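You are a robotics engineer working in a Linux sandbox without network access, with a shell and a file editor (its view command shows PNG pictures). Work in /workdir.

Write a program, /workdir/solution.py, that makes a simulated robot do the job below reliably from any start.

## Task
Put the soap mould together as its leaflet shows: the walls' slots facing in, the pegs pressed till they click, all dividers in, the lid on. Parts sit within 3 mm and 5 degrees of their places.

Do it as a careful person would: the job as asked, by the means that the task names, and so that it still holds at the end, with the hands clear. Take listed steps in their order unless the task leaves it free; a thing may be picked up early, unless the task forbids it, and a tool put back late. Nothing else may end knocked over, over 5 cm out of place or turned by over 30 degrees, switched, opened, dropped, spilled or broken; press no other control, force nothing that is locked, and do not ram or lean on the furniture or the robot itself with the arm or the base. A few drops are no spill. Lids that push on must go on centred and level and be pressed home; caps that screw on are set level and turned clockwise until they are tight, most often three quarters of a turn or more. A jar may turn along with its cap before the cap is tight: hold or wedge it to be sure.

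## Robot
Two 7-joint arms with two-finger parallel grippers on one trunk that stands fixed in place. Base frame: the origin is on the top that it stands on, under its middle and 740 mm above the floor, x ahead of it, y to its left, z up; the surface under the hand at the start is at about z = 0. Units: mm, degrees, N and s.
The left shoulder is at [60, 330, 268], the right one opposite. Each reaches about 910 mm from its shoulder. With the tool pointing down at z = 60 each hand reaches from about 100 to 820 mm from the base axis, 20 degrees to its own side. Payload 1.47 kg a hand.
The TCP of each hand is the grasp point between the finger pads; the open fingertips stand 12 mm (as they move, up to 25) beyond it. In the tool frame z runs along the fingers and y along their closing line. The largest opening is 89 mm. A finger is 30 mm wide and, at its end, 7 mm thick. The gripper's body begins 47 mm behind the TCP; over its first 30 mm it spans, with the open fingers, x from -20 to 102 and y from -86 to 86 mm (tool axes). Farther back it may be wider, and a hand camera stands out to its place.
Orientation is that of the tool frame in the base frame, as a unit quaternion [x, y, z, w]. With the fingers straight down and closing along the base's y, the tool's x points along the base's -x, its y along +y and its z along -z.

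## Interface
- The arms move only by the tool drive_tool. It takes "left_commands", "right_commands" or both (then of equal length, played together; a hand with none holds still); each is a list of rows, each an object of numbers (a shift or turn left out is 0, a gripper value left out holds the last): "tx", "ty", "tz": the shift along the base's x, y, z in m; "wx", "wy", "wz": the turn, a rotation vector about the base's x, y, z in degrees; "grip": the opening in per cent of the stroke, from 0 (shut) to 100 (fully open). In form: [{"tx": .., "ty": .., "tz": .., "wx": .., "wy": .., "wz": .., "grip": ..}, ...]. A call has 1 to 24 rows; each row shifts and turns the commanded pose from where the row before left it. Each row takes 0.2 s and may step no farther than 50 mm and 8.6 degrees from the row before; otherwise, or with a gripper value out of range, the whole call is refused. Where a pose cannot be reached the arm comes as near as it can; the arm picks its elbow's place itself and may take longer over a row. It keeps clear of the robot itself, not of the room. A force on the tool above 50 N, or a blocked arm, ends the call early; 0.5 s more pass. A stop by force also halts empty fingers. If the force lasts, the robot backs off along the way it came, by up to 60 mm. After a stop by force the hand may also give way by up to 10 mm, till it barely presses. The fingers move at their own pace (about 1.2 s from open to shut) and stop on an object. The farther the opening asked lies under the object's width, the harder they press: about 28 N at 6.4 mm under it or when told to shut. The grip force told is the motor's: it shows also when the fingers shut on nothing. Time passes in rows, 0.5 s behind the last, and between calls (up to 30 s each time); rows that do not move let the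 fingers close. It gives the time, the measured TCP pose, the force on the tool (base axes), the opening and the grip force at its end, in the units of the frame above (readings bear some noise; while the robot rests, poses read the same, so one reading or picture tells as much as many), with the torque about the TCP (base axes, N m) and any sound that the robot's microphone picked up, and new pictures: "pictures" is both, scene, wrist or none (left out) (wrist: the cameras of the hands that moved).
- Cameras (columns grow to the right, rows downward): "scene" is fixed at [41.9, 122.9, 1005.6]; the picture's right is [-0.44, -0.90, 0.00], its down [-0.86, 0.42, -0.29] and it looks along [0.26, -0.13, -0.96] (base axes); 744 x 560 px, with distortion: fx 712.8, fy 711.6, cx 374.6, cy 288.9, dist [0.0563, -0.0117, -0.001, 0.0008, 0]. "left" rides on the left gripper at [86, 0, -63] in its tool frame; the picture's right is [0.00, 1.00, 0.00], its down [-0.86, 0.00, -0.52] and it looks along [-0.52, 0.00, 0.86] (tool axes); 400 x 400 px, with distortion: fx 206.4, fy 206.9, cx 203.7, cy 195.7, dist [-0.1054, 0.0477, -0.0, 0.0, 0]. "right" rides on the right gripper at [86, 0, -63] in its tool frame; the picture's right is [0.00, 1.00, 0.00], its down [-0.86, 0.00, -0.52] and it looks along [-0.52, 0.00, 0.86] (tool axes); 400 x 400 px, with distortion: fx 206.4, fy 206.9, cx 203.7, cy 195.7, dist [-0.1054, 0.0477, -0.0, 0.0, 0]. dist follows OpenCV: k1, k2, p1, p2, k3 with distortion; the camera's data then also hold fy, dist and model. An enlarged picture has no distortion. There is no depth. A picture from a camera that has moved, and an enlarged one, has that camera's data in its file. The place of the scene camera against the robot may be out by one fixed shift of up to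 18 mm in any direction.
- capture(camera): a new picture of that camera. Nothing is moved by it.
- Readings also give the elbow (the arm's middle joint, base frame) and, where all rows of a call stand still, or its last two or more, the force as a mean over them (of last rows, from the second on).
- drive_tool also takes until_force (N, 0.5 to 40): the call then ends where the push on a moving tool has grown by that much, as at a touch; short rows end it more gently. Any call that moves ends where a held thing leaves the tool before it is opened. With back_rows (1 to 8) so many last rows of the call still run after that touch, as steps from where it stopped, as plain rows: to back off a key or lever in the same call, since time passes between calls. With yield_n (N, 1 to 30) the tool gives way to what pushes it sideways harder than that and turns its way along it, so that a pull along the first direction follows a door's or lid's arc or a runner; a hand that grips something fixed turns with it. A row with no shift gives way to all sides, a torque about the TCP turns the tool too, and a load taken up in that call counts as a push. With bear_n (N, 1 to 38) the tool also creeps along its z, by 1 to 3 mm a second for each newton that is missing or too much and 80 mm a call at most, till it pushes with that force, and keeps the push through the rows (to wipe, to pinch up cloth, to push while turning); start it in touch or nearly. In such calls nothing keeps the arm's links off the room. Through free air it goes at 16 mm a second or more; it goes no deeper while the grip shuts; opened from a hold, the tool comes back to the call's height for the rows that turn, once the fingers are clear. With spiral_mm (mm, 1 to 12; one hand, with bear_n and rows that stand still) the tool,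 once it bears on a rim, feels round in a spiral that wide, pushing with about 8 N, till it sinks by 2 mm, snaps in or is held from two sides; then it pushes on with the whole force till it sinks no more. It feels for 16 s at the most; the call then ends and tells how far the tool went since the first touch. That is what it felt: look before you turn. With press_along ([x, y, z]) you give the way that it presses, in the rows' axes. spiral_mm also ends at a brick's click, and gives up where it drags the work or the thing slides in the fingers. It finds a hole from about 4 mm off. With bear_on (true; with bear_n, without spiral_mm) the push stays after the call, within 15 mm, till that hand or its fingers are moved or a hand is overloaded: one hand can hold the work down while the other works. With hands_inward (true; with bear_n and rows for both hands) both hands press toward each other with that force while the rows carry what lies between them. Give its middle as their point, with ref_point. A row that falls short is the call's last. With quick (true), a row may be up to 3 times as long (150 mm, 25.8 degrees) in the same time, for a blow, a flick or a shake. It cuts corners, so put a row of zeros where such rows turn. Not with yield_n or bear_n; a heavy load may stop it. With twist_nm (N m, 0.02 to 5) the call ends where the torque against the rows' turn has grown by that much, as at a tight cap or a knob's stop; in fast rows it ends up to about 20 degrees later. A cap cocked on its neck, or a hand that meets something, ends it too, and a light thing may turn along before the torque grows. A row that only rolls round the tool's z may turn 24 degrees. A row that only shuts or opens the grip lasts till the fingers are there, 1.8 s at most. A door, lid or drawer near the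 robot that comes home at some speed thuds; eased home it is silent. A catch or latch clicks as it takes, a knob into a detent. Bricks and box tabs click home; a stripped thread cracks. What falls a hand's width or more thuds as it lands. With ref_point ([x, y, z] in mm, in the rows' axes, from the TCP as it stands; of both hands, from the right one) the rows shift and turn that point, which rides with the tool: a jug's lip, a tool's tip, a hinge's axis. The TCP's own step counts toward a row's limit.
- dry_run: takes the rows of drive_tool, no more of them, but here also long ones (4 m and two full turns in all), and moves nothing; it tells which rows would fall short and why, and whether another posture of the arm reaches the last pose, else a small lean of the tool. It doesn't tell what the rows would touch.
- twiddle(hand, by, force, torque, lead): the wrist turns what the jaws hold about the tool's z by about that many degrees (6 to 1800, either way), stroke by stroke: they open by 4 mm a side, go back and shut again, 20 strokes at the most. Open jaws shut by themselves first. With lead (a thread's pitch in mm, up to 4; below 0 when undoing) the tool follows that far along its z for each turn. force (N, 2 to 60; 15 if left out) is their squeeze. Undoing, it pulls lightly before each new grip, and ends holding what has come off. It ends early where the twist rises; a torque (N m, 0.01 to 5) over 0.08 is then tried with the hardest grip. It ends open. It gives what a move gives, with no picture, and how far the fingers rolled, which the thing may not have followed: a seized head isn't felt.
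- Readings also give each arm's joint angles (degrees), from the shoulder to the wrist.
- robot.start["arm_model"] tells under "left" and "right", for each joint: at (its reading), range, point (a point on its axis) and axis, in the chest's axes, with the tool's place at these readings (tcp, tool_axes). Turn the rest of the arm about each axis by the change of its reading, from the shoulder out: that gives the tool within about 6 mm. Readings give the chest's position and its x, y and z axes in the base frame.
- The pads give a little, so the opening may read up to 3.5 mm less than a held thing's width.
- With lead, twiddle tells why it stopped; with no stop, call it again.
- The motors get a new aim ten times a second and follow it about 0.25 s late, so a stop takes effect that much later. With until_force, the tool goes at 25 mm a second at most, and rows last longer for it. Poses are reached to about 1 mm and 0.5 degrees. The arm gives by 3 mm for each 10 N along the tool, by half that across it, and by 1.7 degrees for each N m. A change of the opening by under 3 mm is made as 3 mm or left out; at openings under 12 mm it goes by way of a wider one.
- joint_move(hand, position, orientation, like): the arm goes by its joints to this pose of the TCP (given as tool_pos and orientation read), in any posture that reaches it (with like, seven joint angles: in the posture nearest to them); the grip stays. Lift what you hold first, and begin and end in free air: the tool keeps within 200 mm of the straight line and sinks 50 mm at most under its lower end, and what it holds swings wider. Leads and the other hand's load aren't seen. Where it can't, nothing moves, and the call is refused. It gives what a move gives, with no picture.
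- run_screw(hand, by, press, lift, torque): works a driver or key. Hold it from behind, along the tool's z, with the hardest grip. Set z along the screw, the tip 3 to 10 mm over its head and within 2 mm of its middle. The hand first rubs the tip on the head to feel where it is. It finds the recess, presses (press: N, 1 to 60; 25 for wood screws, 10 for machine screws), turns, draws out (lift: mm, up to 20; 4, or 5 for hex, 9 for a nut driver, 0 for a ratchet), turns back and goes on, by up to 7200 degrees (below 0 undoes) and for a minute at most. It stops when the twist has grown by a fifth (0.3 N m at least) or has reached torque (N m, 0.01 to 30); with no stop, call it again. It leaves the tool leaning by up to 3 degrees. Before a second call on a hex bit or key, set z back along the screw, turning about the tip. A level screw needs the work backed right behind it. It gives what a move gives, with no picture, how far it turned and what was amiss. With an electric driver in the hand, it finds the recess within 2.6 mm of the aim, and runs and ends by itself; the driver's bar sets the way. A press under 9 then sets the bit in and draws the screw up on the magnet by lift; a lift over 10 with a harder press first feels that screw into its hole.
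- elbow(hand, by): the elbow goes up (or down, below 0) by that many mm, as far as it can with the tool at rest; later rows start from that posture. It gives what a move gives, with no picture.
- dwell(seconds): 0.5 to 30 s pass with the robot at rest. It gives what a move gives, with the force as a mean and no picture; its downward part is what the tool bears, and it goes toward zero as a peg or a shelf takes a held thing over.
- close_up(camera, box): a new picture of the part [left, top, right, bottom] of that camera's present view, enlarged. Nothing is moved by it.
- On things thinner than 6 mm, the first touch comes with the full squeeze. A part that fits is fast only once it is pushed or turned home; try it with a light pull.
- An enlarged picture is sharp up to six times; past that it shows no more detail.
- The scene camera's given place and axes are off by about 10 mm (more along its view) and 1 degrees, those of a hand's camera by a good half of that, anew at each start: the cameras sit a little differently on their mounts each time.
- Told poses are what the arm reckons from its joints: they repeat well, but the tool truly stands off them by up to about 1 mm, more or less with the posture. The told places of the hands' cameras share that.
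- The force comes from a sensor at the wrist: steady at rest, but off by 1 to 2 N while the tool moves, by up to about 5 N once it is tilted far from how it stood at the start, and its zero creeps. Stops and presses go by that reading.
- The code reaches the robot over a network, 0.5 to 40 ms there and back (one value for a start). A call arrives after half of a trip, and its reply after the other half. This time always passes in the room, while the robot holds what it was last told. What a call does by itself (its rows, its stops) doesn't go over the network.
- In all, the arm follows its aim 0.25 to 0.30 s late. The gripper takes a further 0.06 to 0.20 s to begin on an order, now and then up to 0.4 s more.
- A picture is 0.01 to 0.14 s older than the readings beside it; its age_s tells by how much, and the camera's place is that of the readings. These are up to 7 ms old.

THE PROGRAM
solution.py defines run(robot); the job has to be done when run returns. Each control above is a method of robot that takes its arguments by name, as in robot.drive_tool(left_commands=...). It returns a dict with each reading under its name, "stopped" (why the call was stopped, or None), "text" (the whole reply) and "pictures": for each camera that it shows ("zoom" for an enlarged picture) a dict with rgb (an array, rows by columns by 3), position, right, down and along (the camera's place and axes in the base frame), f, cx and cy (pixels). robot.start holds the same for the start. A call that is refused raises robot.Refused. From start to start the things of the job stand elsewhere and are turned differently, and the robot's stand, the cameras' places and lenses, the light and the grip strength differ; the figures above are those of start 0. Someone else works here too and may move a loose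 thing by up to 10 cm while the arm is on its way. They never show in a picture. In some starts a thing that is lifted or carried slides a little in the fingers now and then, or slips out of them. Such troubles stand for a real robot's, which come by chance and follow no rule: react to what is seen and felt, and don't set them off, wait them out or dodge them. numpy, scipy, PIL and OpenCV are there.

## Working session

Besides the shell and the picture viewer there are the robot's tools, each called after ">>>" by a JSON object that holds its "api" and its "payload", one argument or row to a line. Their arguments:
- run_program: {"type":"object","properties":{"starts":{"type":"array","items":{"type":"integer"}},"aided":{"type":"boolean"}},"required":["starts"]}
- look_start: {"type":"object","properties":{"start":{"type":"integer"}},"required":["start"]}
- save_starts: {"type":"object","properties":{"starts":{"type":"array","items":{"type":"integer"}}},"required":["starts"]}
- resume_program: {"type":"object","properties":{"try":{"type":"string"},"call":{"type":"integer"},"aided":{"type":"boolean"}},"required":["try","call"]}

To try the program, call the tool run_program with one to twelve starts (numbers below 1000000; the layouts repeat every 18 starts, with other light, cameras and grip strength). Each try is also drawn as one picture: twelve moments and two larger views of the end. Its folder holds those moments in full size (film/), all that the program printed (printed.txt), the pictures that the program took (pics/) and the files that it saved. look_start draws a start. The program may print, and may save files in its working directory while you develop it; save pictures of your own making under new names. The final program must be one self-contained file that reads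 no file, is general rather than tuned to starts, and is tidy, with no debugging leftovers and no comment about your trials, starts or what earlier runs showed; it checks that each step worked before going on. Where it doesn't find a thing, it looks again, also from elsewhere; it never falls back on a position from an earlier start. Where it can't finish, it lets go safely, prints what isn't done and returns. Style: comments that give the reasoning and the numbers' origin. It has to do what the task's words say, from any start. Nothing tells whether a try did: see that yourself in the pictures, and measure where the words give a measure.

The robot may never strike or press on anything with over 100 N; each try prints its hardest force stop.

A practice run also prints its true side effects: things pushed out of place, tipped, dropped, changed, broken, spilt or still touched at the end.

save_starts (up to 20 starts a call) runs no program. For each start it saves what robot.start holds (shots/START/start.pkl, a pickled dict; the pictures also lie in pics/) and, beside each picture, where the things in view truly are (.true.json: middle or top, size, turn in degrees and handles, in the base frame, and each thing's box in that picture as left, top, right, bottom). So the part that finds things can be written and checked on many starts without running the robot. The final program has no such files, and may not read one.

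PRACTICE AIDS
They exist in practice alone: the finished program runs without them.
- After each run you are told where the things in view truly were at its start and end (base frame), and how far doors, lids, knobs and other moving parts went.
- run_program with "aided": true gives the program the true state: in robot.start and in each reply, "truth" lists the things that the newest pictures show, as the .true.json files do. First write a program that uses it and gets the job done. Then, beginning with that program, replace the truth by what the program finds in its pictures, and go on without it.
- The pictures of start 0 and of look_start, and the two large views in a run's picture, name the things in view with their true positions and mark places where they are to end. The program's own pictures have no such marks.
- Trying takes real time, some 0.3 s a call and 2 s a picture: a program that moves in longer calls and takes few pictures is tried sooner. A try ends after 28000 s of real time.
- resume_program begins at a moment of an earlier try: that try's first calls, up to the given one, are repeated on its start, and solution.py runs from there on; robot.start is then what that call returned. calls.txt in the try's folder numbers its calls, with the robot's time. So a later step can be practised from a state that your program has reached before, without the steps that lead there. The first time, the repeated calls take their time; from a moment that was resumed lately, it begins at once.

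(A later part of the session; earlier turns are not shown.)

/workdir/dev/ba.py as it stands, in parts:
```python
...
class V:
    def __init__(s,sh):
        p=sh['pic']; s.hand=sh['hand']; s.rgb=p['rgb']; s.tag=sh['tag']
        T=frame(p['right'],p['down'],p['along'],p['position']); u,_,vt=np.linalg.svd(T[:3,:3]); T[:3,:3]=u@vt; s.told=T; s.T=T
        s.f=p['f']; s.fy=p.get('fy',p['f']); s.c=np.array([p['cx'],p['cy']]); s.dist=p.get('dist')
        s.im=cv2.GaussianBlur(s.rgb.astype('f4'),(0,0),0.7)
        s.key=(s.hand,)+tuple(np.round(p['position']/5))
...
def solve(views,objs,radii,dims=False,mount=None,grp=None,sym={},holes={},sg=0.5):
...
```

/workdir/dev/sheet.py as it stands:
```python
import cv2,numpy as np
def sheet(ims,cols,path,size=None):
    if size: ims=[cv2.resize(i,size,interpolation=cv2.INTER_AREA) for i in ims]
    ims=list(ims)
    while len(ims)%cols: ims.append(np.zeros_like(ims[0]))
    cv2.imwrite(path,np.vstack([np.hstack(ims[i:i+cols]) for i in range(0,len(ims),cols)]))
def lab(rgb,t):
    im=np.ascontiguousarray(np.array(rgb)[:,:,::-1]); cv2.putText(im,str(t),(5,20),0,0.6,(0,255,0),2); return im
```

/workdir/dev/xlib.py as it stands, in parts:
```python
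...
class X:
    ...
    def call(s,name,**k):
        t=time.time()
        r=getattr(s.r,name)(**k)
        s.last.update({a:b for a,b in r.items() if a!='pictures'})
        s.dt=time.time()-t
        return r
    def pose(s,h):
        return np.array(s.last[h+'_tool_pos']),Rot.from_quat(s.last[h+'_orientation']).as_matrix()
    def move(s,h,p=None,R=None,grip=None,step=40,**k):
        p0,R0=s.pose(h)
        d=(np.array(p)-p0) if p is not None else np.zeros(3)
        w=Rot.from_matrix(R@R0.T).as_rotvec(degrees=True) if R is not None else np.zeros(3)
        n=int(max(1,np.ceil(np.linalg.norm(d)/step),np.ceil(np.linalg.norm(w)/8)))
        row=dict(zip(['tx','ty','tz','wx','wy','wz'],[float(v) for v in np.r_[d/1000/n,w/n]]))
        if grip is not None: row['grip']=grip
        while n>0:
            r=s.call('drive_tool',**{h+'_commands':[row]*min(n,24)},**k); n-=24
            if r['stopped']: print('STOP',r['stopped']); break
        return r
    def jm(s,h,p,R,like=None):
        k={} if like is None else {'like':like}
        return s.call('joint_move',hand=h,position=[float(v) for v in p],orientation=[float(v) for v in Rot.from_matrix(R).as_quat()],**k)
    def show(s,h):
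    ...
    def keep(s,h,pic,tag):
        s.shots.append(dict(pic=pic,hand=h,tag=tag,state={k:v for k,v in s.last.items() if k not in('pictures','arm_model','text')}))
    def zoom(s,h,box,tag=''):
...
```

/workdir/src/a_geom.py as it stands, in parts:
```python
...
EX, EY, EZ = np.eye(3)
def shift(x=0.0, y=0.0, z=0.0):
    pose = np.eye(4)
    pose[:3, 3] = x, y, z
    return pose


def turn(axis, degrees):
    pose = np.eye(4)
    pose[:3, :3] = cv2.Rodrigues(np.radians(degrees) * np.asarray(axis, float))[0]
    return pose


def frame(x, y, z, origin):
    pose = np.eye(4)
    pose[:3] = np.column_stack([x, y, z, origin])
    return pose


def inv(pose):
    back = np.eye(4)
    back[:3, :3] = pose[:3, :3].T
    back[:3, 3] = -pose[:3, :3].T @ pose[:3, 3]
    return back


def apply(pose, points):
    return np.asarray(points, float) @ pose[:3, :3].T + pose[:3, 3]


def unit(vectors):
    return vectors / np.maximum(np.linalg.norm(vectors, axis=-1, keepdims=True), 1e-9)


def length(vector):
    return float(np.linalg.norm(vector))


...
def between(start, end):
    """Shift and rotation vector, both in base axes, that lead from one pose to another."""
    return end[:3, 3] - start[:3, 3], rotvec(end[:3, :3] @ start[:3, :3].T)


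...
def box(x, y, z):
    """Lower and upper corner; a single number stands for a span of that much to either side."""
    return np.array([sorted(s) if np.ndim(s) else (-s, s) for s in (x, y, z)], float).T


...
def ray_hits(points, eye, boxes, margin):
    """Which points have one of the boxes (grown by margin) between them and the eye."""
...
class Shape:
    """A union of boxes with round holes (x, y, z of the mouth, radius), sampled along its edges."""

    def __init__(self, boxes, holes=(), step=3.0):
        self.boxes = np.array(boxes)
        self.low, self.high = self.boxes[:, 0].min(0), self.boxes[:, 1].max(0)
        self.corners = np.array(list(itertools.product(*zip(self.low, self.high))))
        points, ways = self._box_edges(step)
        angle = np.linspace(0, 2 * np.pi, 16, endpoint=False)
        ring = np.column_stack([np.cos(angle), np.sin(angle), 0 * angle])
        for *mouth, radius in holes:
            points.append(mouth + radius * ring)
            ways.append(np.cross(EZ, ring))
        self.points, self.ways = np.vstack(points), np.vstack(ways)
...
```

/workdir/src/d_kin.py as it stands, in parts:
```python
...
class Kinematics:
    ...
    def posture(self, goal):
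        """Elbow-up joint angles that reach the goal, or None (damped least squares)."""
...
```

View /workdir/dev/a.png

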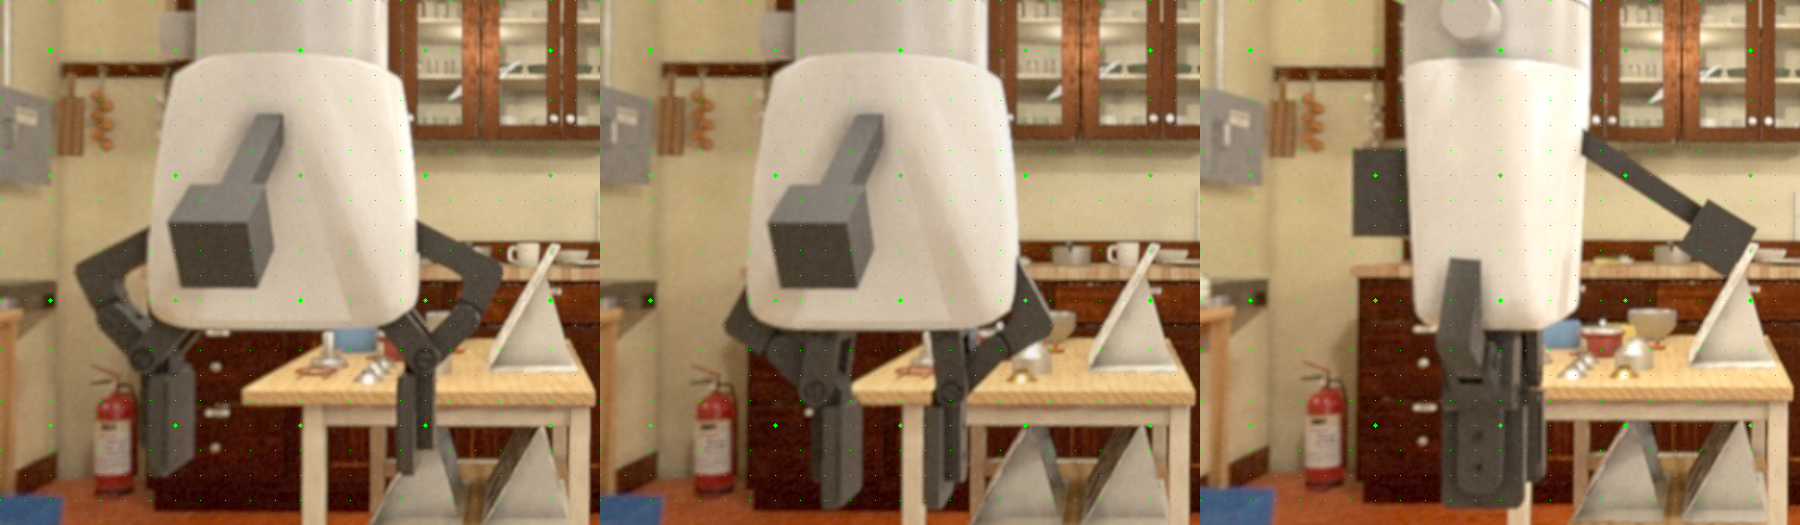

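```bash
cd /workdir/src; cat > b_parts.py <<'E'
from a_geom import *
# ---------------------------------------------------------------------------
# The kit, as measured in close-up pictures. A part's frame has x along its length and z up
# as it sits in the mould, with the origin in its underside. A wall's slots face its +y.
# ---------------------------------------------------------------------------

BOTH = (-1, 1)
CROSSINGS = (-44, 0, 44)  # where the short dividers cross the mould
PEG_HEAD, PEG_SHANK, PEG_SHOULDER, PEG_TOP = 8.0, 4.0, 22.0, 49.0  # two radii, two heights


def teeth(half, cuts, width, y, z):
    """The boxes that remain of a bar along x when gaps of this width are cut into it."""
    ends = [-half] + [cut + s * width / 2 for cut in cuts for s in BOTH] + [half]
    return [box(x, y, z) for x in zip(ends[::2], ends[1::2])]


class PegShape(Shape):
    """A round peg, tip at the origin. Only its outline against the background is matched."""

    red = True
    heights = (0.0, 3.0, PEG_SHOULDER - 0.01, PEG_SHOULDER, PEG_TOP - 2.0, PEG_TOP)
    radii = (2.2, PEG_SHANK, PEG_SHANK, PEG_HEAD, PEG_HEAD, 6.0)

    def __init__(self):
        super().__init__([box(PEG_SHANK, PEG_SHANK, (0, PEG_SHOULDER)),
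                          box(PEG_HEAD, PEG_HEAD / 2, (PEG_SHOULDER, PEG_TOP)),
                          box(PEG_HEAD / 2, PEG_HEAD, (PEG_SHOULDER, PEG_TOP))])

    def radius(self, z):
        return np.interp(z, self.heights, self.radii, left=0, right=0)

    def edges(self, eye):
        toward = unit(eye * [1, 1, 0] + 1e-6 * EX)
        flank = np.cross(EZ, toward)
        z = np.r_[np.arange(4.0, 21.0, 2.0), np.arange(23.5, 47.0, 2.0)][:, None]
        points = [z * EZ + s * self.radius(z) * flank for s in BOTH]
        ways = [np.tile(EZ, (2 * len(z), 1))]
        for k in (0, 3, 4, 5):
            angle = np.linspace(0, 2 * np.pi, 8 if k == 0 else 28, endpoint=False)[:, None]
            ring = np.cos(angle) * toward + np.sin(angle) * flank
            points.append(self.heights[k] * EZ + self.radii[k] * ring)
            ways.append(np.cross(EZ, ring))
        points, ways = np.vstack(points), np.vstack(ways)
        # A point is on the outline if its line of sight nowhere runs through the peg.
        sight = points[:, None] + unit(eye - points)[:, None] * np.arange(-36.0, 36.0)[:, None]
        inside = np.hypot(sight[..., 0], sight[..., 1]) < self.radius(sight[..., 2]) - 0.3
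        return points[~inside.any(1)], ways[~inside.any(1)]


PLATE_TOP, LINER_TOP, WALL_TOP = 16.0, 24.0, 62.0
PEG_HOLES = [(a * 115, s * 26) for a in BOTH for s in BOTH]
BASE = Shape([box(132, 80, (0, PLATE_TOP)), box(85.5, 51.5, (0, LINER_TOP))]
             + [box(70, (s * 64.5, s * 76), (0, LINER_TOP)) for s in BOTH]
             + [box((a * 112.5, a * 122), (s * 49, s * 67), (0, LINER_TOP))
                for a in BOTH for s in BOTH],
             holes=[(x, y, PLATE_TOP, 4.4) for x, y in PEG_HOLES])
SIDE = Shape([box(112, 6, (0, 8)), box(112, (-6, 3), (0, 23)), box(85.5, (-6, 3), (0, 46))]
             + teeth(112, CROSSINGS, 5, 6, (0, 23)) + teeth(85.5, CROSSINGS, 5, 6, (0, 46))
             + [box((s * 98.5, s * 112), 6, (0, 46)) for s in BOTH])
END = Shape([box(78, (-6, 3), (23, 46)), box(51.5, (-6, 3), (0, 46)), box(51.5, 6, (0, 8)),
             box(44, (-37, 0), (0, 10))]
            + teeth(78, [0], 5, 6, (23, 46)) + teeth(51.5, [0], 5, 6, (0, 46))
            + [box((s * 64.5, s * 78), 6, (0, 46)) for s in BOTH],
            holes=[(s * 26, -23, 10, 4.8) for s in BOTH])
LONG = Shape([box(88.5, 2, (0, 15))] + teeth(88.5, CROSSINGS, 5, 2, (0, 31)))
SHORT = Shape([box(54.5, 2, (16, 31))] + teeth(54.5, [0], 5, 2, (0, 31)))
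LID = Shape([box(85, 51, (0, 6)), box(98, 60, (6, 14)), box(35, 8, (6, 34))])
PEG = PegShape()

TRAY_TOP, HOLDER_TOP = 9.0, 35.0  # the rack and the parts board are equally thick
HOLDER_HOLES = [(88, -125 + 41 * k) for k in range(4)]
BOARD = Shape([box(113, 145, (0, TRAY_TOP)), box((72, 104), (-143, 16), (0, HOLDER_TOP))],
              holes=[(x, y, HOLDER_TOP, 4.4) for x, y in HOLDER_HOLES])
RACK_ROWS = ((-110, 6), (-60, 6), (-12, 2), (30, 2), (72, 2), (114, 2))  # y, half a part's width
RACK = Shape([box(118, 131, (0, TRAY_TOP))]
             + [box((a * 19, a * 31), (y + s * (half + 0.5), y + s * (half + 4.5)), (0, 20))
                for y, half in RACK_ROWS for a in BOTH for s in BOTH])
LEAFLET = Shape([box(210, (0, 2), (0, 320))], step=6.0)
LEAFLET_LEAN = 35.0

# What is always there: the table, the two arms' columns and the camera post between them.
FIXED = np.array([box(2000, 2000, (-100, 0)), box((-60, 75), 50, (0, 130)), box(30, 30, (0, 900))]
                 + [box((60 - a, 60 + a), (y - b, y + b), (0, top))
                    for y in (-330, 330)
                    for a, b, top in ((48, 25, 330), (25, 48, 330), (38, 38, 330),
                                      (64, 30, 14), (30, 64, 14), (52, 52, 14))])

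# ---------------------------------------------------------------------------
# The gripper, in the tool frame.
# ---------------------------------------------------------------------------

STROKE = 89.0
DOWN = turn(EX, 180)  # fingers down, camera toward +x
CAMERA = shift(86.2, 0, -63.3) @ turn(EY, -31.05) @ turn(EZ, 90)


def fingertip(opening):
    """How far the tips stand beyond the TCP: they swing on 55 mm links, from 12 to 25 mm."""
    return float(np.sqrt(55.0 ** 2 - (opening / 2 - 9.0) ** 2) - 30.0)


def gripper_boxes(opening):
    half, tip = opening / 2, fingertip(opening)
    fingers = [box(15, (s * half, s * min(half + thick, 86)), z) for s in BOTH
               for thick, z in ((7, (tip - 10, tip)), (14, (tip - 40, tip - 10)),
                                (28, (tip - 56, tip - 40)), (52, (-90, tip - 56)))]
    return np.array(fingers + [box(35, 53, (-160, -47)), box((35, 102), 15, (-120, -47)),
                               box((-58, -35), 20, (-120, -80)), box(50, 50, (-320, -160))])
E
python3 - <<'E'
s=open('a_geom.py').read()
s=s.replace('''sampled along its edges."""

''','''sampled along its edges."""

    red = False

''')
open('a_geom.py','w').write(s)
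E
cat > c_vision.py <<'E'
from b_parts import *
# ---------------------------------------------------------------------------
# Vision: the edges of the known shapes are matched to the edges in the pictures.
# ---------------------------------------------------------------------------

FAINT = 1.5   # edge strength (grey levels per pixel) that counts half; grain stays under it
CHANCE = 0.3  # mean edge response that a shape can collect where it is not


def edge_field(image):
    """Strength and direction of the sharp edges, as strength * (cos, sin) of the double angle.

    The gradient of a blurred copy is taken off, which removes wood grain and soft shadows."""
    def tensor(blur):
        smooth = cv2.GaussianBlur(image, (0, 0), blur)
        gx, gy = (np.atleast_3d(cv2.Sobel(smooth, -1, i, 1 - i, scale=1 / 8)) for i in (1, 0))
        double = np.dstack([(gx * gx - gy * gy).sum(2), 2 * (gx * gy).sum(2)])
        return double, np.sqrt(np.hypot(double[..., 0], double[..., 1]))

    double, fine = tensor(0.9)
    strength = np.maximum(fine - tensor(3.0)[1] - 0.3, 0)
    return double * (strength / (fine ** 2 + 1e-6))[..., None]


def redness(rgb):
    """Near 100 on the pegs and near 0 elsewhere. R * B / G^2 hardly changes with a warm or
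    cool cast: its logarithm is about 0.9 on a peg, 0.3 on the base and below 0 on wood."""
    r, g, b = np.log(cv2.GaussianBlur(rgb.astype(np.float32), (0, 0), 0.8) + 8).transpose(2, 0, 1)
    return 100 * np.clip(np.minimum(r + b - 2 * g - 0.3, r - g - 0.55) / 0.3, 0, 1)


class View:
    """One picture. Its camera is where the robot tells, corrected by the hand's mount error."""

    def __init__(self, picture, mount, blockers=()):
        axes = np.column_stack([picture[k] for k in ("right", "down", "along")])
        self.told = frame(*Rotation.from_matrix(axes).as_matrix().T, picture["position"])
        self.mount = mount
        self.blockers = list(blockers)
        self.rgb = np.asarray(picture["rgb"])
        self.size = np.array(self.rgb.shape[1::-1])
        self.focal = np.array([picture["f"], picture.get("fy", picture["f"])])
        self.centre = np.array([picture["cx"], picture["cy"]]) - 0.5  # told from the corner
        self.bend = picture.get("dist", (0.0, 0.0))
        self.fields = {}

    @property
    def pose(self):
        return self.told @ self.mount

    def field(self, red):
        if red not in self.fields:
            self.fields[red] = edge_field(redness(self.rgb) if red else self.rgb.astype(np.float32))
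        return self.fields[red]

    def pixels(self, local):
        """Pixels of points given in the camera's frame."""
        flat = local[:, :2] / np.maximum(local[:, 2:], 1.0)
        r2 = np.minimum((flat ** 2).sum(1, keepdims=True), 4.0)
        return flat * (1 + self.bend[0] * r2 + self.bend[1] * r2 ** 2) * self.focal + self.centre

    def shows(self, pixels):
        return ((pixels > 2) & (pixels < self.size - 3)).all(1)

    def sees(self, points, solids):
        """Which points are in the picture and behind none of the solids (boxes, pose)."""
        pose = self.pose
        seen = self.shows(self.pixels(apply(inv(pose), points)))
        for boxes, place in self.blockers + solids:
            if not seen.any():
                break
            back = inv(place)
            local, eye = apply(back, points[seen]), apply(back, pose[:3, 3])
            hull = np.array([[boxes[:, 0].min(0), boxes[:, 1].max(0)]])
            hidden = ray_hits(local, eye, hull, 0.0)
            hidden[hidden] = ray_hits(local[hidden], eye, boxes, -0.5)
            seen[seen] = ~hidden
        return seen


class Match:
    """The edge response across each visible edge point of a shape, `reach` mm to either side,
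    and how far each point moves across its edge (in pixels) when the shape moves about `pivot`."""

    def __init__(self, shape, pose, pivot, views, solids, reach):
        found = []
        for view in views:
            camera = view.pose
            to_camera = inv(camera) @ pose
            frame_px = view.pixels(apply(to_camera, shape.corners))
            if (frame_px.max(0) < 0).any() or (frame_px.min(0) > view.size).any():
                continue
            points, ways = shape.edges(inv(to_camera)[:3, 3])
            seen = view.sees(apply(pose, points), solids)
            if not seen.any():
                continue
            local, ways = apply(to_camera, points[seen]), ways[seen] @ to_camera[:3, :3].T
            pixels = view.pixels(local)
            along = view.pixels(local + ways) - pixels
            across = unit(along)[:, ::-1] * [1, -1]
            scale = view.focal[0] / local[:, 2]
            about = inv(camera) @ pivot
            slope = np.column_stack([((view.pixels(local + 0.1 * axis) - pixels) * across).sum(1)
                                     for axis in about[:3, :3].T]) / 0.1
            lever = np.radians(np.cross(apply(inv(about), local), slope))
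            weight = np.minimum(np.linalg.norm(along, axis=1) / scale, 1.0)
            found.append((view, pixels, across, np.hstack([slope, lever]), scale, weight))
        self.amount = sum(item[5].sum() for item in found)
        if not found:
            return
        self.slopes, self.scale, self.weight = (np.concatenate([item[k] for item in found])
                                                for k in (3, 4, 5))
        self.half = int(min(reach * np.percentile(self.scale, 90), 60)) + 3
        self.steps = np.arange(-self.half, self.half + 1.0)
        rows = []
        for view, pixels, across, *_ in found:
            spots = pixels[:, None] + self.steps[:, None] * across[:, None]
            field = cv2.remap(view.field(shape.red), spots.astype(np.float32), None,
                              cv2.INTER_LINEAR)
            turned = (field @ [1, 1j]) * ((across @ [1, -1j]) ** 2)[:, None]
            rows.append(np.maximum(turned.real - np.abs(turned.imag), 0))  # none from 22 deg off
        self.strength = np.vstack(rows).astype(np.float32)
        self.response = self.strength / (self.strength + FAINT)

    def support(self):
        """Mean response within half a millimetre (at least one pixel) of the shape's edges."""
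        if not self.amount:
            return 0.0
        near = np.abs(self.steps) <= np.maximum(0.5 * self.scale, 1.0)[:, None]
        return float((self.response * near).max(1) @ self.weight / self.amount)

    def search(self, slack):
        """The move within the slack that collects most response (cross-entropy method). It
        finds the right one of several parallel edges, which a local fit cannot."""
        dice = np.random.default_rng(0)
        rows = dice.choice(len(self.weight), 500, p=self.weight / self.weight.sum())
        response, slopes = self.response[rows], self.slopes[rows]
        response[:, [0, -1]] = 0
        best = np.zeros((1, 6))
        for share in (0.6, 0.35, 0.2, 0.1, 0.05):
            blur = share * 0.4 * np.sqrt(np.mean(slopes ** 2 @ slack ** 2)) + 0.7
            spread = response.copy()
            for step in range(1, int(2 * blur) + 1):
                wide = cv2.dilate(response, np.ones((1, 2 * step + 1)))
                spread = np.maximum(spread, wide * np.exp(-0.5 * (step / blur) ** 2))
            jolts = dice.normal(size=(400, 6)) * (dice.random((400, 6)) < 0.6) * share * slack
            trials = np.vstack([best, best[dice.integers(len(best), size=400)] + jolts])
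            spots = np.clip(np.rint(trials @ slopes.T) + self.half, 0, 2 * self.half).astype(int)
            score = spread[np.arange(len(rows)), spots].mean(1)
            best = trials[np.argsort(0.01 * ((trials / slack) ** 2).sum(1) - score)[:12]]
        return best[0]

    def settle(self, slack, gone):
        """The least-squares move onto the nearest edges; `gone` is the move made so far."""
        left, middle, right = self.strength[:, :-2], self.strength[:, 1:-1], self.strength[:, 2:]
        peaks = ((middle >= left) & (middle > right)) * self.response[:, 1:-1] ** 2
        places = self.steps[1:-1] + np.clip(
            0.5 * (left - right) / np.minimum(left - 2 * middle + right, -1e-6), -0.5, 0.5)
        move, rows = np.zeros(6), np.arange(len(peaks))
        for width in (2.0, 1.4, 1.0, 1.0):
            blur = width * np.maximum(0.3 * self.scale, 0.8)[:, None]
            pull = peaks * np.exp(-0.5 * ((places - (self.slopes @ move)[:, None]) / blur) ** 2)
            chosen = pull.argmax(1)
            weighted = self.slopes.T * (pull[rows, chosen] * self.weight)
            # Neighbouring points err alike, so the prior counts as if they were 2 px off.
            prior = 4.0 / slack ** 2
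            move = np.linalg.solve(weighted @ self.slopes + np.diag(prior),
                                   weighted @ places[rows, chosen] - prior * gone)
        return move


class Fit:
    """A shape's pose, refined from a guess.

    slack: how far the guess may be off along and about the axes of `axes` (the base's if None).
    support: the mean edge response, 0 to 1. evidence: its sum over what chance would give."""

    def __init__(self, shape, pose, views, solids, slack, axes=None, search=True):
        slack, gone = np.array(slack, float), np.zeros(6)
        pivot = shift(*apply(pose, (shape.low + shape.high) / 2)) if axes is None else axes
        reach = 1.5 * max(slack[:3].max(), np.radians(slack[3:].max()) * shape.high.max())
        self.pose = pose
        for stage in range(0 if search else 1, 4):
            match = Match(shape, self.pose, pivot, views, solids, reach if stage == 0 else 1.5)
            if stage == 3 or not match.amount:
                break
            move = match.search(slack) if stage == 0 else match.settle(slack, gone)
            gone += move
            step = pivot @ shift(*move[:3]) @ turn(move[3:], 1.0) @ inv(pivot)
            self.pose, pivot = step @ self.pose, step @ pivot
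        self.amount, self.support = match.amount, match.support()
        self.evidence = self.amount * (self.support - CHANCE)
E
cat > e_arm.py <<'E'
from c_vision import *
from d_kin import *
# ---------------------------------------------------------------------------
# One arm with its gripper and camera.
# ---------------------------------------------------------------------------


class Trouble(Exception):
    """A step did not work out; the caller looks again and retries."""


class Arm:
    def __init__(self, robot, side, readings):
        self.robot, self.side, self.readings = robot, side, readings
        self.sign = 1 if side == "left" else -1
        chest = frame(*readings["chest axes"], readings["chest position"])
        self.model = Kinematics(readings["arm_model"][side], chest)
        self.mount = np.eye(4)  # the camera's true pose in its told frame
        self.lens = View(readings["pictures"][side], self.mount)
        self.aim = self.pose  # the commanded pose, from which drive_tool's rows go on
        self.reply = {}

    def read(self, name):
        return np.array(self.readings[f"{self.side}_{name}"], float)

    @property
    def pose(self):
        axes = Rotation.from_quat(self.read("orientation")).as_matrix()
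        return frame(*axes.T, self.read("tool_pos"))

    @property
    def opening(self):
        return float(self.read("opening"))

    def solid(self):
        return gripper_boxes(self.opening), self.pose

    def call(self, control, **arguments):
        self.reply = getattr(self.robot, control)(**arguments)
        self.readings.update(self.reply)
        return self.reply["stopped"]

    def rows(self, goals, stride, swing=8.0):
        """Rows that lead from the aim through the goals in straight lines."""
        rows = []
        for start, end in zip([self.aim] + goals, goals):
            by, spin = between(start, end)
            count = int(np.ceil(max(length(by) / stride, length(spin) / swing, 1.0) - 1e-6))
            values = (np.r_[by / 1000, spin] / count).tolist()
            rows += [dict(zip(("tx", "ty", "tz", "wx", "wy", "wz"), values))] * count
        return rows

    def drive(self, *goals, stride=30.0, **options):
        """Go through the goals at `stride` mm a row. Returns why the move stopped, or None."""
        rows = self.rows(list(goals), stride)
        for first in range(0, len(rows), 24):
            commands = {f"{self.side}_commands": rows[first:first + 24]}
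            stopped = self.call("drive_tool", **commands, **options)
            if stopped:
                self.aim = self.pose
                return stopped
        self.aim = goals[-1]
        return None

    def jump(self, goal):
        """Go by the joints into the elbow-up posture for this pose; free air only."""
        joints = self.model.posture(goal)
        like = {} if joints is None else {"like": joints.tolist()}
        try:
            stopped = self.call("joint_move", hand=self.side, position=goal[:3, 3].tolist(),
                                orientation=Rotation.from_matrix(goal[:3, :3]).as_quat().tolist(),
                                **like)
        except self.robot.Refused as refusal:
            raise Trouble(f"the {self.side} arm cannot get there: {refusal}") from None
        self.aim = self.pose if stopped else goal
        if stopped:
            raise Trouble(f"the {self.side} arm stopped on its way: {stopped}")

    def grip(self, opening):
        row = {"grip": float(np.clip(100 * opening / STROKE, 0, 100))}
        self.call("drive_tool", **{f"{self.side}_commands": [row]})

    def picture(self, window=None):
        """The whole view, or the window (left, top, right, bottom) of it enlarged."""
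        if window is None:
            picture = self.robot.capture(camera=self.side)["pictures"][self.side]
        else:
            window = [int(v) for v in window]
            picture = self.robot.close_up(camera=self.side, box=window)["pictures"]["zoom"]
        return View(picture, self.mount, [self.solid()])

    def close_up(self, points, margin=15):
        """An enlarged picture of these points, as far as they are in view."""
        pixels = self.lens.pixels(apply(inv(self.pose @ CAMERA @ self.mount), points))
        pixels = np.clip(pixels, 0, self.lens.size)
        width = self.lens.size.min()
        side = np.clip(np.ptp(pixels, axis=0).max() + 2 * margin, width / 5, width)
        corner = np.clip((pixels.min(0) + pixels.max(0) - side) / 2, 0, self.lens.size - side)
        return self.picture([*corner, *(corner + side)])

    def panorama(self):
        """The part of the view that the open fingers leave free, in six enlarged tiles."""
        tile = self.lens.size[0] * 0.35
        return [self.picture((left, top, left + tile, top + tile)) for top in (0, 0.92 * tile)
                for left in np.linspace(0, self.lens.size[0] - tile, 3)]


def viewpoint(eye, target, yaw):
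    """The tool pose that puts the camera at `eye` and the target in the middle of what the
    fingers leave free (12 degrees off the tool's axis). The camera stands out toward `yaw`."""
    sight = unit(np.subtract(target, eye, dtype=float))
    sideways = unit(np.cross(sight, turn(EZ, yaw)[:3, 0]))
    gaze = frame(np.cross(sideways, sight), sideways, sight, eye)
    return gaze @ turn(EY, 12) @ shift(*-CAMERA[:3, 3])
E
cd ..; cat > solution.py <<'E'
import sys,pickle; sys.path[:0]=['/workdir/dev','/workdir/src']
from e_arm import *
class Rec:
    def __init__(s,r): s.r=r; s.truth={}; s.Refused=r.Refused; s.start=r.start; s.add(r.start)
    def add(s,o):
        for t in o.get('truth',[]): s.truth[(t['name'],tuple(t['centre']))]=t
    def __getattr__(s,n):
        def f(**k):
            o=getattr(s.r,n)(**k); s.add(o); return o
        return f
def run(robot):
    robot=Rec(robot); rd=dict(robot.start)
    arms=[Arm(robot,s,rd) for s in ('left','right')]
    out={'survey':[],'calib':[]}
    for a in arms: a.jump(shift(250,a.sign*480,300)@turn(EZ,a.sign*30)@DOWN)
    for a in arms:
        for eye,tg,yaw in (((480,420,440),(340,310,0),0),((230,170,440),(330,270,0),180)):
            m=[1,a.sign,1]
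            a.jump(viewpoint(np.multiply(eye,m),np.multiply(tg,m),yaw)); out['survey'].append((a.side,a.panorama()))
        b=np.array([t for t in robot.truth.values() if t['name']=='soap mould base'][-1]['centre'])
        d=b-a.model.shoulder; az=np.degrees(np.arctan2(d[1],d[0]))
        for k in (-115,0,115):
            yaw=az+a.sign*k
            eye=b+apply(turn(EZ,yaw),[80,0,300]); a.jump(viewpoint(eye,b,yaw))
            out['calib'].append((a.side,[a.close_up(b+np.array([[135,0,0],[-135,0,0],[0,135,0],[0,-135,0]]))]))
        a.jump(shift(250,a.sign*480,300)@turn(EZ,a.sign*30)@DOWN)
    out['truth']=list(robot.truth.values())
    pickle.dump(out,open('survey.pkl','wb'))
E
```

```text
(no output)
```

>>> {"api": "run_program", "payload": {
  "starts": [18,22],
  "aided": true
}}

```text
start 18: the program ran to its end; ended at 39 s after 44 calls; force stops 0; side effects: none; picture: runs/006_start18/film.png
truly, at the start (base frame, mm): soap mould base middle [334.0, 4.0, 12.0], turned 161.0 degrees; pale side wall middle [207.0, 277.0, 12.0], turned -77.0 degrees; pale side wall middle [313.0, 300.0, 32.0], turned -93.0 degrees; long divider middle [361.0, 297.0, 25.0], turned -93.0 degrees; short divider middle [402.0, 295.0, 25.0], turned -93.0 degrees; short divider middle [444.0, 293.0, 25.0], turned -93.0 degrees; short divider middle [486.0, 291.0, 25.0], turned -93.0 degrees; dark end wall middle [258.0, -250.0, 32.0], turned -90.0 degrees; dark end wall middle [330.0, -250.0, 32.0], turned -90.0 degrees; mould lid middle [457.0, -280.0, 26.0], turned -90.0 degrees; red locking peg middle [193.0, -392.0, 8.0], turned -52.0 degrees; red locking peg middle [291.0, -368.0, 38.0], turned -90.0 degrees; red locking peg middle [332.0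, -368.0, 38.0], turned -90.0 degrees; red locking peg middle [293.0, -405.0, 8.0], turned -102.0 degrees; divider rack middle [373.0, 297.0, 10.0], turned -93.0 degrees; mould parts board middle [375.0, -280.0, 18.0], turned -90.0 degrees
truly, at the end (base frame, mm): soap mould base middle [334.0, 4.0, 12.0], turned 161.0 degrees; pale side wall middle [207.0, 277.0, 12.0], turned -77.0 degrees; pale side wall middle [313.0, 300.0, 32.0], turned -93.0 degrees; long divider middle [361.0, 297.0, 25.0], turned -93.0 degrees; short divider middle [402.0, 295.0, 25.0], turned -93.0 degrees; short divider middle [444.0, 293.0, 25.0], turned -93.0 degrees; short divider middle [486.0, 291.0, 25.0], turned -93.0 degrees; dark end wall middle [258.0, -250.0, 32.0], turned -90.0 degrees; dark end wall middle [330.0, -250.0, 32.0], turned -90.0 degrees; mould lid middle [457.0, -280.0, 26.0], turned -90.0 degrees; red locking peg middle [193.0, -392.0, 8.0], turned -52.0 degrees; red locking peg middle [291.0, -368.0, 38.0], turned -90.0 degrees; red locking peg middle [332.0, -368.0, 38.0], turned -90.0 degrees; red locking peg middle [293.0, -405.0, 8.0], turned -102.0 degrees; mould parts board middle [375.0, -280.0, 18.0], turned -90.0 degrees; divider rack middle [373.0, 297.0, 10.0], turned -93.0 degrees

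start 22: the program ran to its end; ended at 38 s after 44 calls; force stops 0; side effects: none; picture: runs/006_start22/film.png
truly, at the start (base frame, mm): soap mould base middle [319.0, 13.0, 12.0], turned 2.0 degrees; pale side wall middle [246.0, 260.0, 32.0], turned -85.0 degrees; pale side wall middle [296.0, 264.0, 32.0], turned -85.0 degrees; long divider middle [344.0, 268.0, 25.0], turned -85.0 degrees; short divider middle [386.0, 271.0, 25.0], turned -85.0 degrees; short divider middle [428.0, 274.0, 25.0], turned -85.0 degrees; short divider middle [469.0, 278.0, 25.0], turned -85.0 degrees; dark end wall middle [288.0, -291.0, 32.0], turned 172.0 degrees; dark end wall middle [337.0, -167.0, 29.0], turned 65.0 degrees; mould lid middle [513.0, -388.0, 25.0], turned 38.0 degrees; red locking peg middle [210.0, -446.0, 8.0], turned -107.0 degrees; red locking peg middle [269.0, -409.0, 38.0], turned -91.0 degrees; red locking peg middle [306.0, -459.0, 8.0], turned -96.0 degrees; red locking peg middle [267.0, -347.0, 17.0], turned -8.0 degrees; divider rack middle [356.0, 269.0, 10.0], turned -85.0 degrees; mould parts board middle [355.0, -322.0, 18.0], turned -91.0 degrees
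truly, at the end (base frame, mm): soap mould base middle [319.0, 13.0, 12.0], turned 2.0 degrees; pale side wall middle [246.0, 260.0, 32.0], turned -85.0 degrees; pale side wall middle [296.0, 264.0, 32.0], turned -85.0 degrees; long divider middle [344.0, 268.0, 25.0], turned -85.0 degrees; short divider middle [386.0, 271.0, 25.0], turned -85.0 degrees; short divider middle [428.0, 274.0, 25.0], turned -85.0 degrees; short divider middle [469.0, 278.0, 25.0], turned -85.0 degrees; dark end wall middle [288.0, -291.0, 32.0], turned 172.0 degrees; dark end wall middle [337.0, -167.0, 29.0], turned 65.0 degrees; mould lid middle [513.0, -388.0, 25.0], turned 38.0 degrees; red locking peg middle [210.0, -446.0, 8.0], turned -107.0 degrees; red locking peg middle [269.0, -409.0, 38.0], turned -91.0 degrees; red locking peg middle [306.0, -459.0, 8.0], turned -96.0 degrees; red locking peg middle [267.0, -347.0, 17.0], turned -8.0 degrees; mould parts board middle [355.0, -322.0, 18.0], turned -91.0 degrees; divider rack middle [356.0, 269.0, 10.0], turned -85.0 degrees
```

```bash
cd /workdir
cp solution.py dev/rec_survey.py; cd dev; export OPENBLAS_NUM_THREADS=1; python3 -c "
import sys,pickle; sys.path[:0]=['../src']
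from e_arm import *
from sheet import *
D=pickle.load(open('../runs/006_start18/survey.pkl','rb'))
vs=D['survey'][0][1]+D['survey'][3][1]
ims=[]
for i in range(0,12,3):
    ims+=[lab(v.rgb,'') for v in vs[i:i+3]]
    for v in vs[i:i+3]:
        m=np.linalg.norm(v.field(False),axis=2); e=(255*m/(m+FAINT)).astype('u1'); ims.append(np.dstack([e,e,np.maximum(e,redness(v.rgb)*2.5).astype('u1')]))
sheet(ims,6,'a.png',(300,300))
"
```

```text
(no output)
```

View /workdir/dev/a.png

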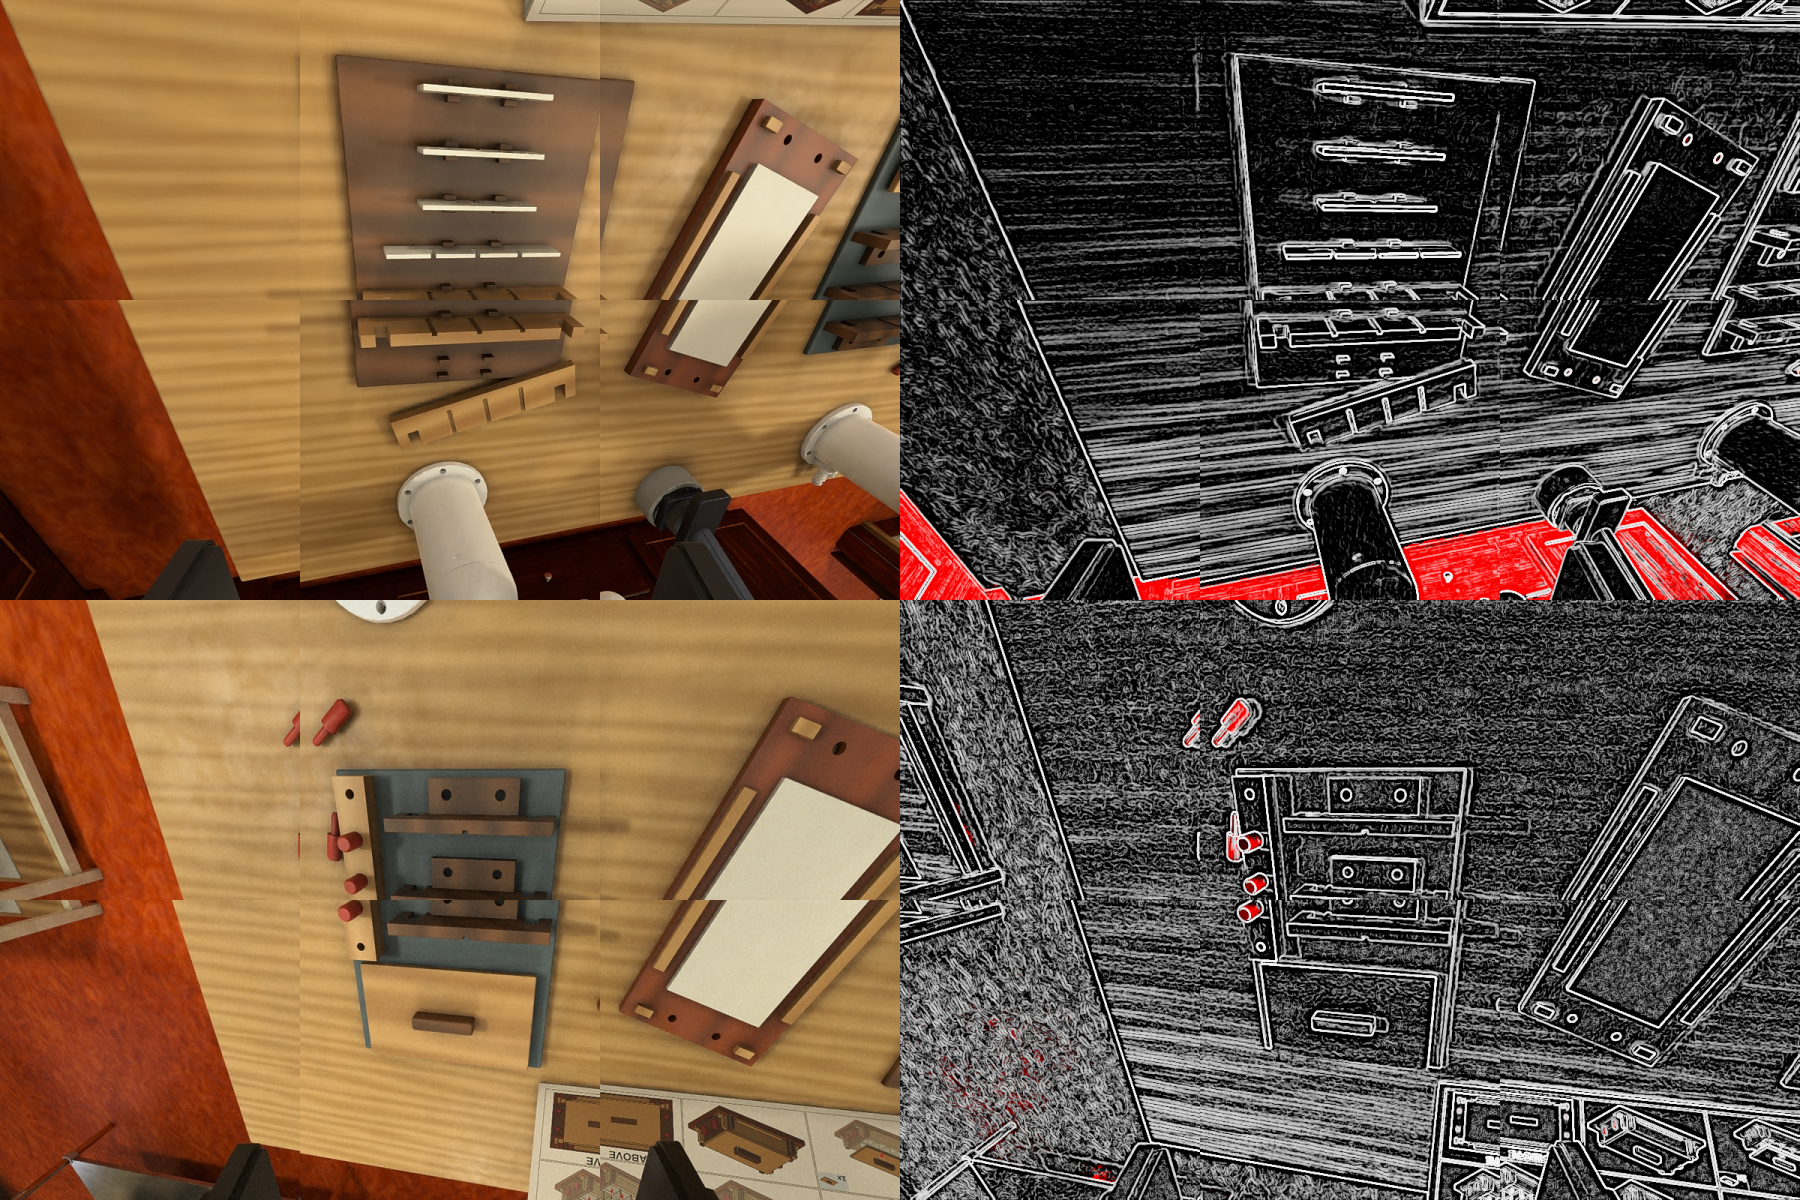

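```bash
cd /workdir; python3 - <<'E'
s=open('src/e_arm.py').read()
a=s.index('    def panorama'); b=s.index('\n\ndef viewpoint')
s=s[:a]+'''    def panorama(self, area):
        """Enlarged tiles, about 0.6 mm a pixel, of an area (two corners) of the table."""
        xs, ys = (np.linspace(low, high, int(np.ceil((high - low) / 220)) + 1)
                  for low, high in np.transpose(area))
        return [self.close_up([(x, y, 20) for x in xs[i:i + 2] for y in ys[j:j + 2]], margin=3)
                for i in range(len(xs) - 1) for j in range(len(ys) - 1)]
'''+s[b:]
open('src/e_arm.py','w').write(s)
s=open('solution.py').read()
s=s.replace("(480,420,440),(340,310,0)","(470,460,440),(350,320,0)").replace("a.panorama()))","a.panorama([(90,30),(630,660)] if a.sign>0 else [(90,-570),(630,50)]))); out.setdefault('full',[]).append((a.side,[a.picture()]))")
open('solution.py','w').write(s)
E
cp solution.py dev/rec_survey.py
```

```text
(no output)
```

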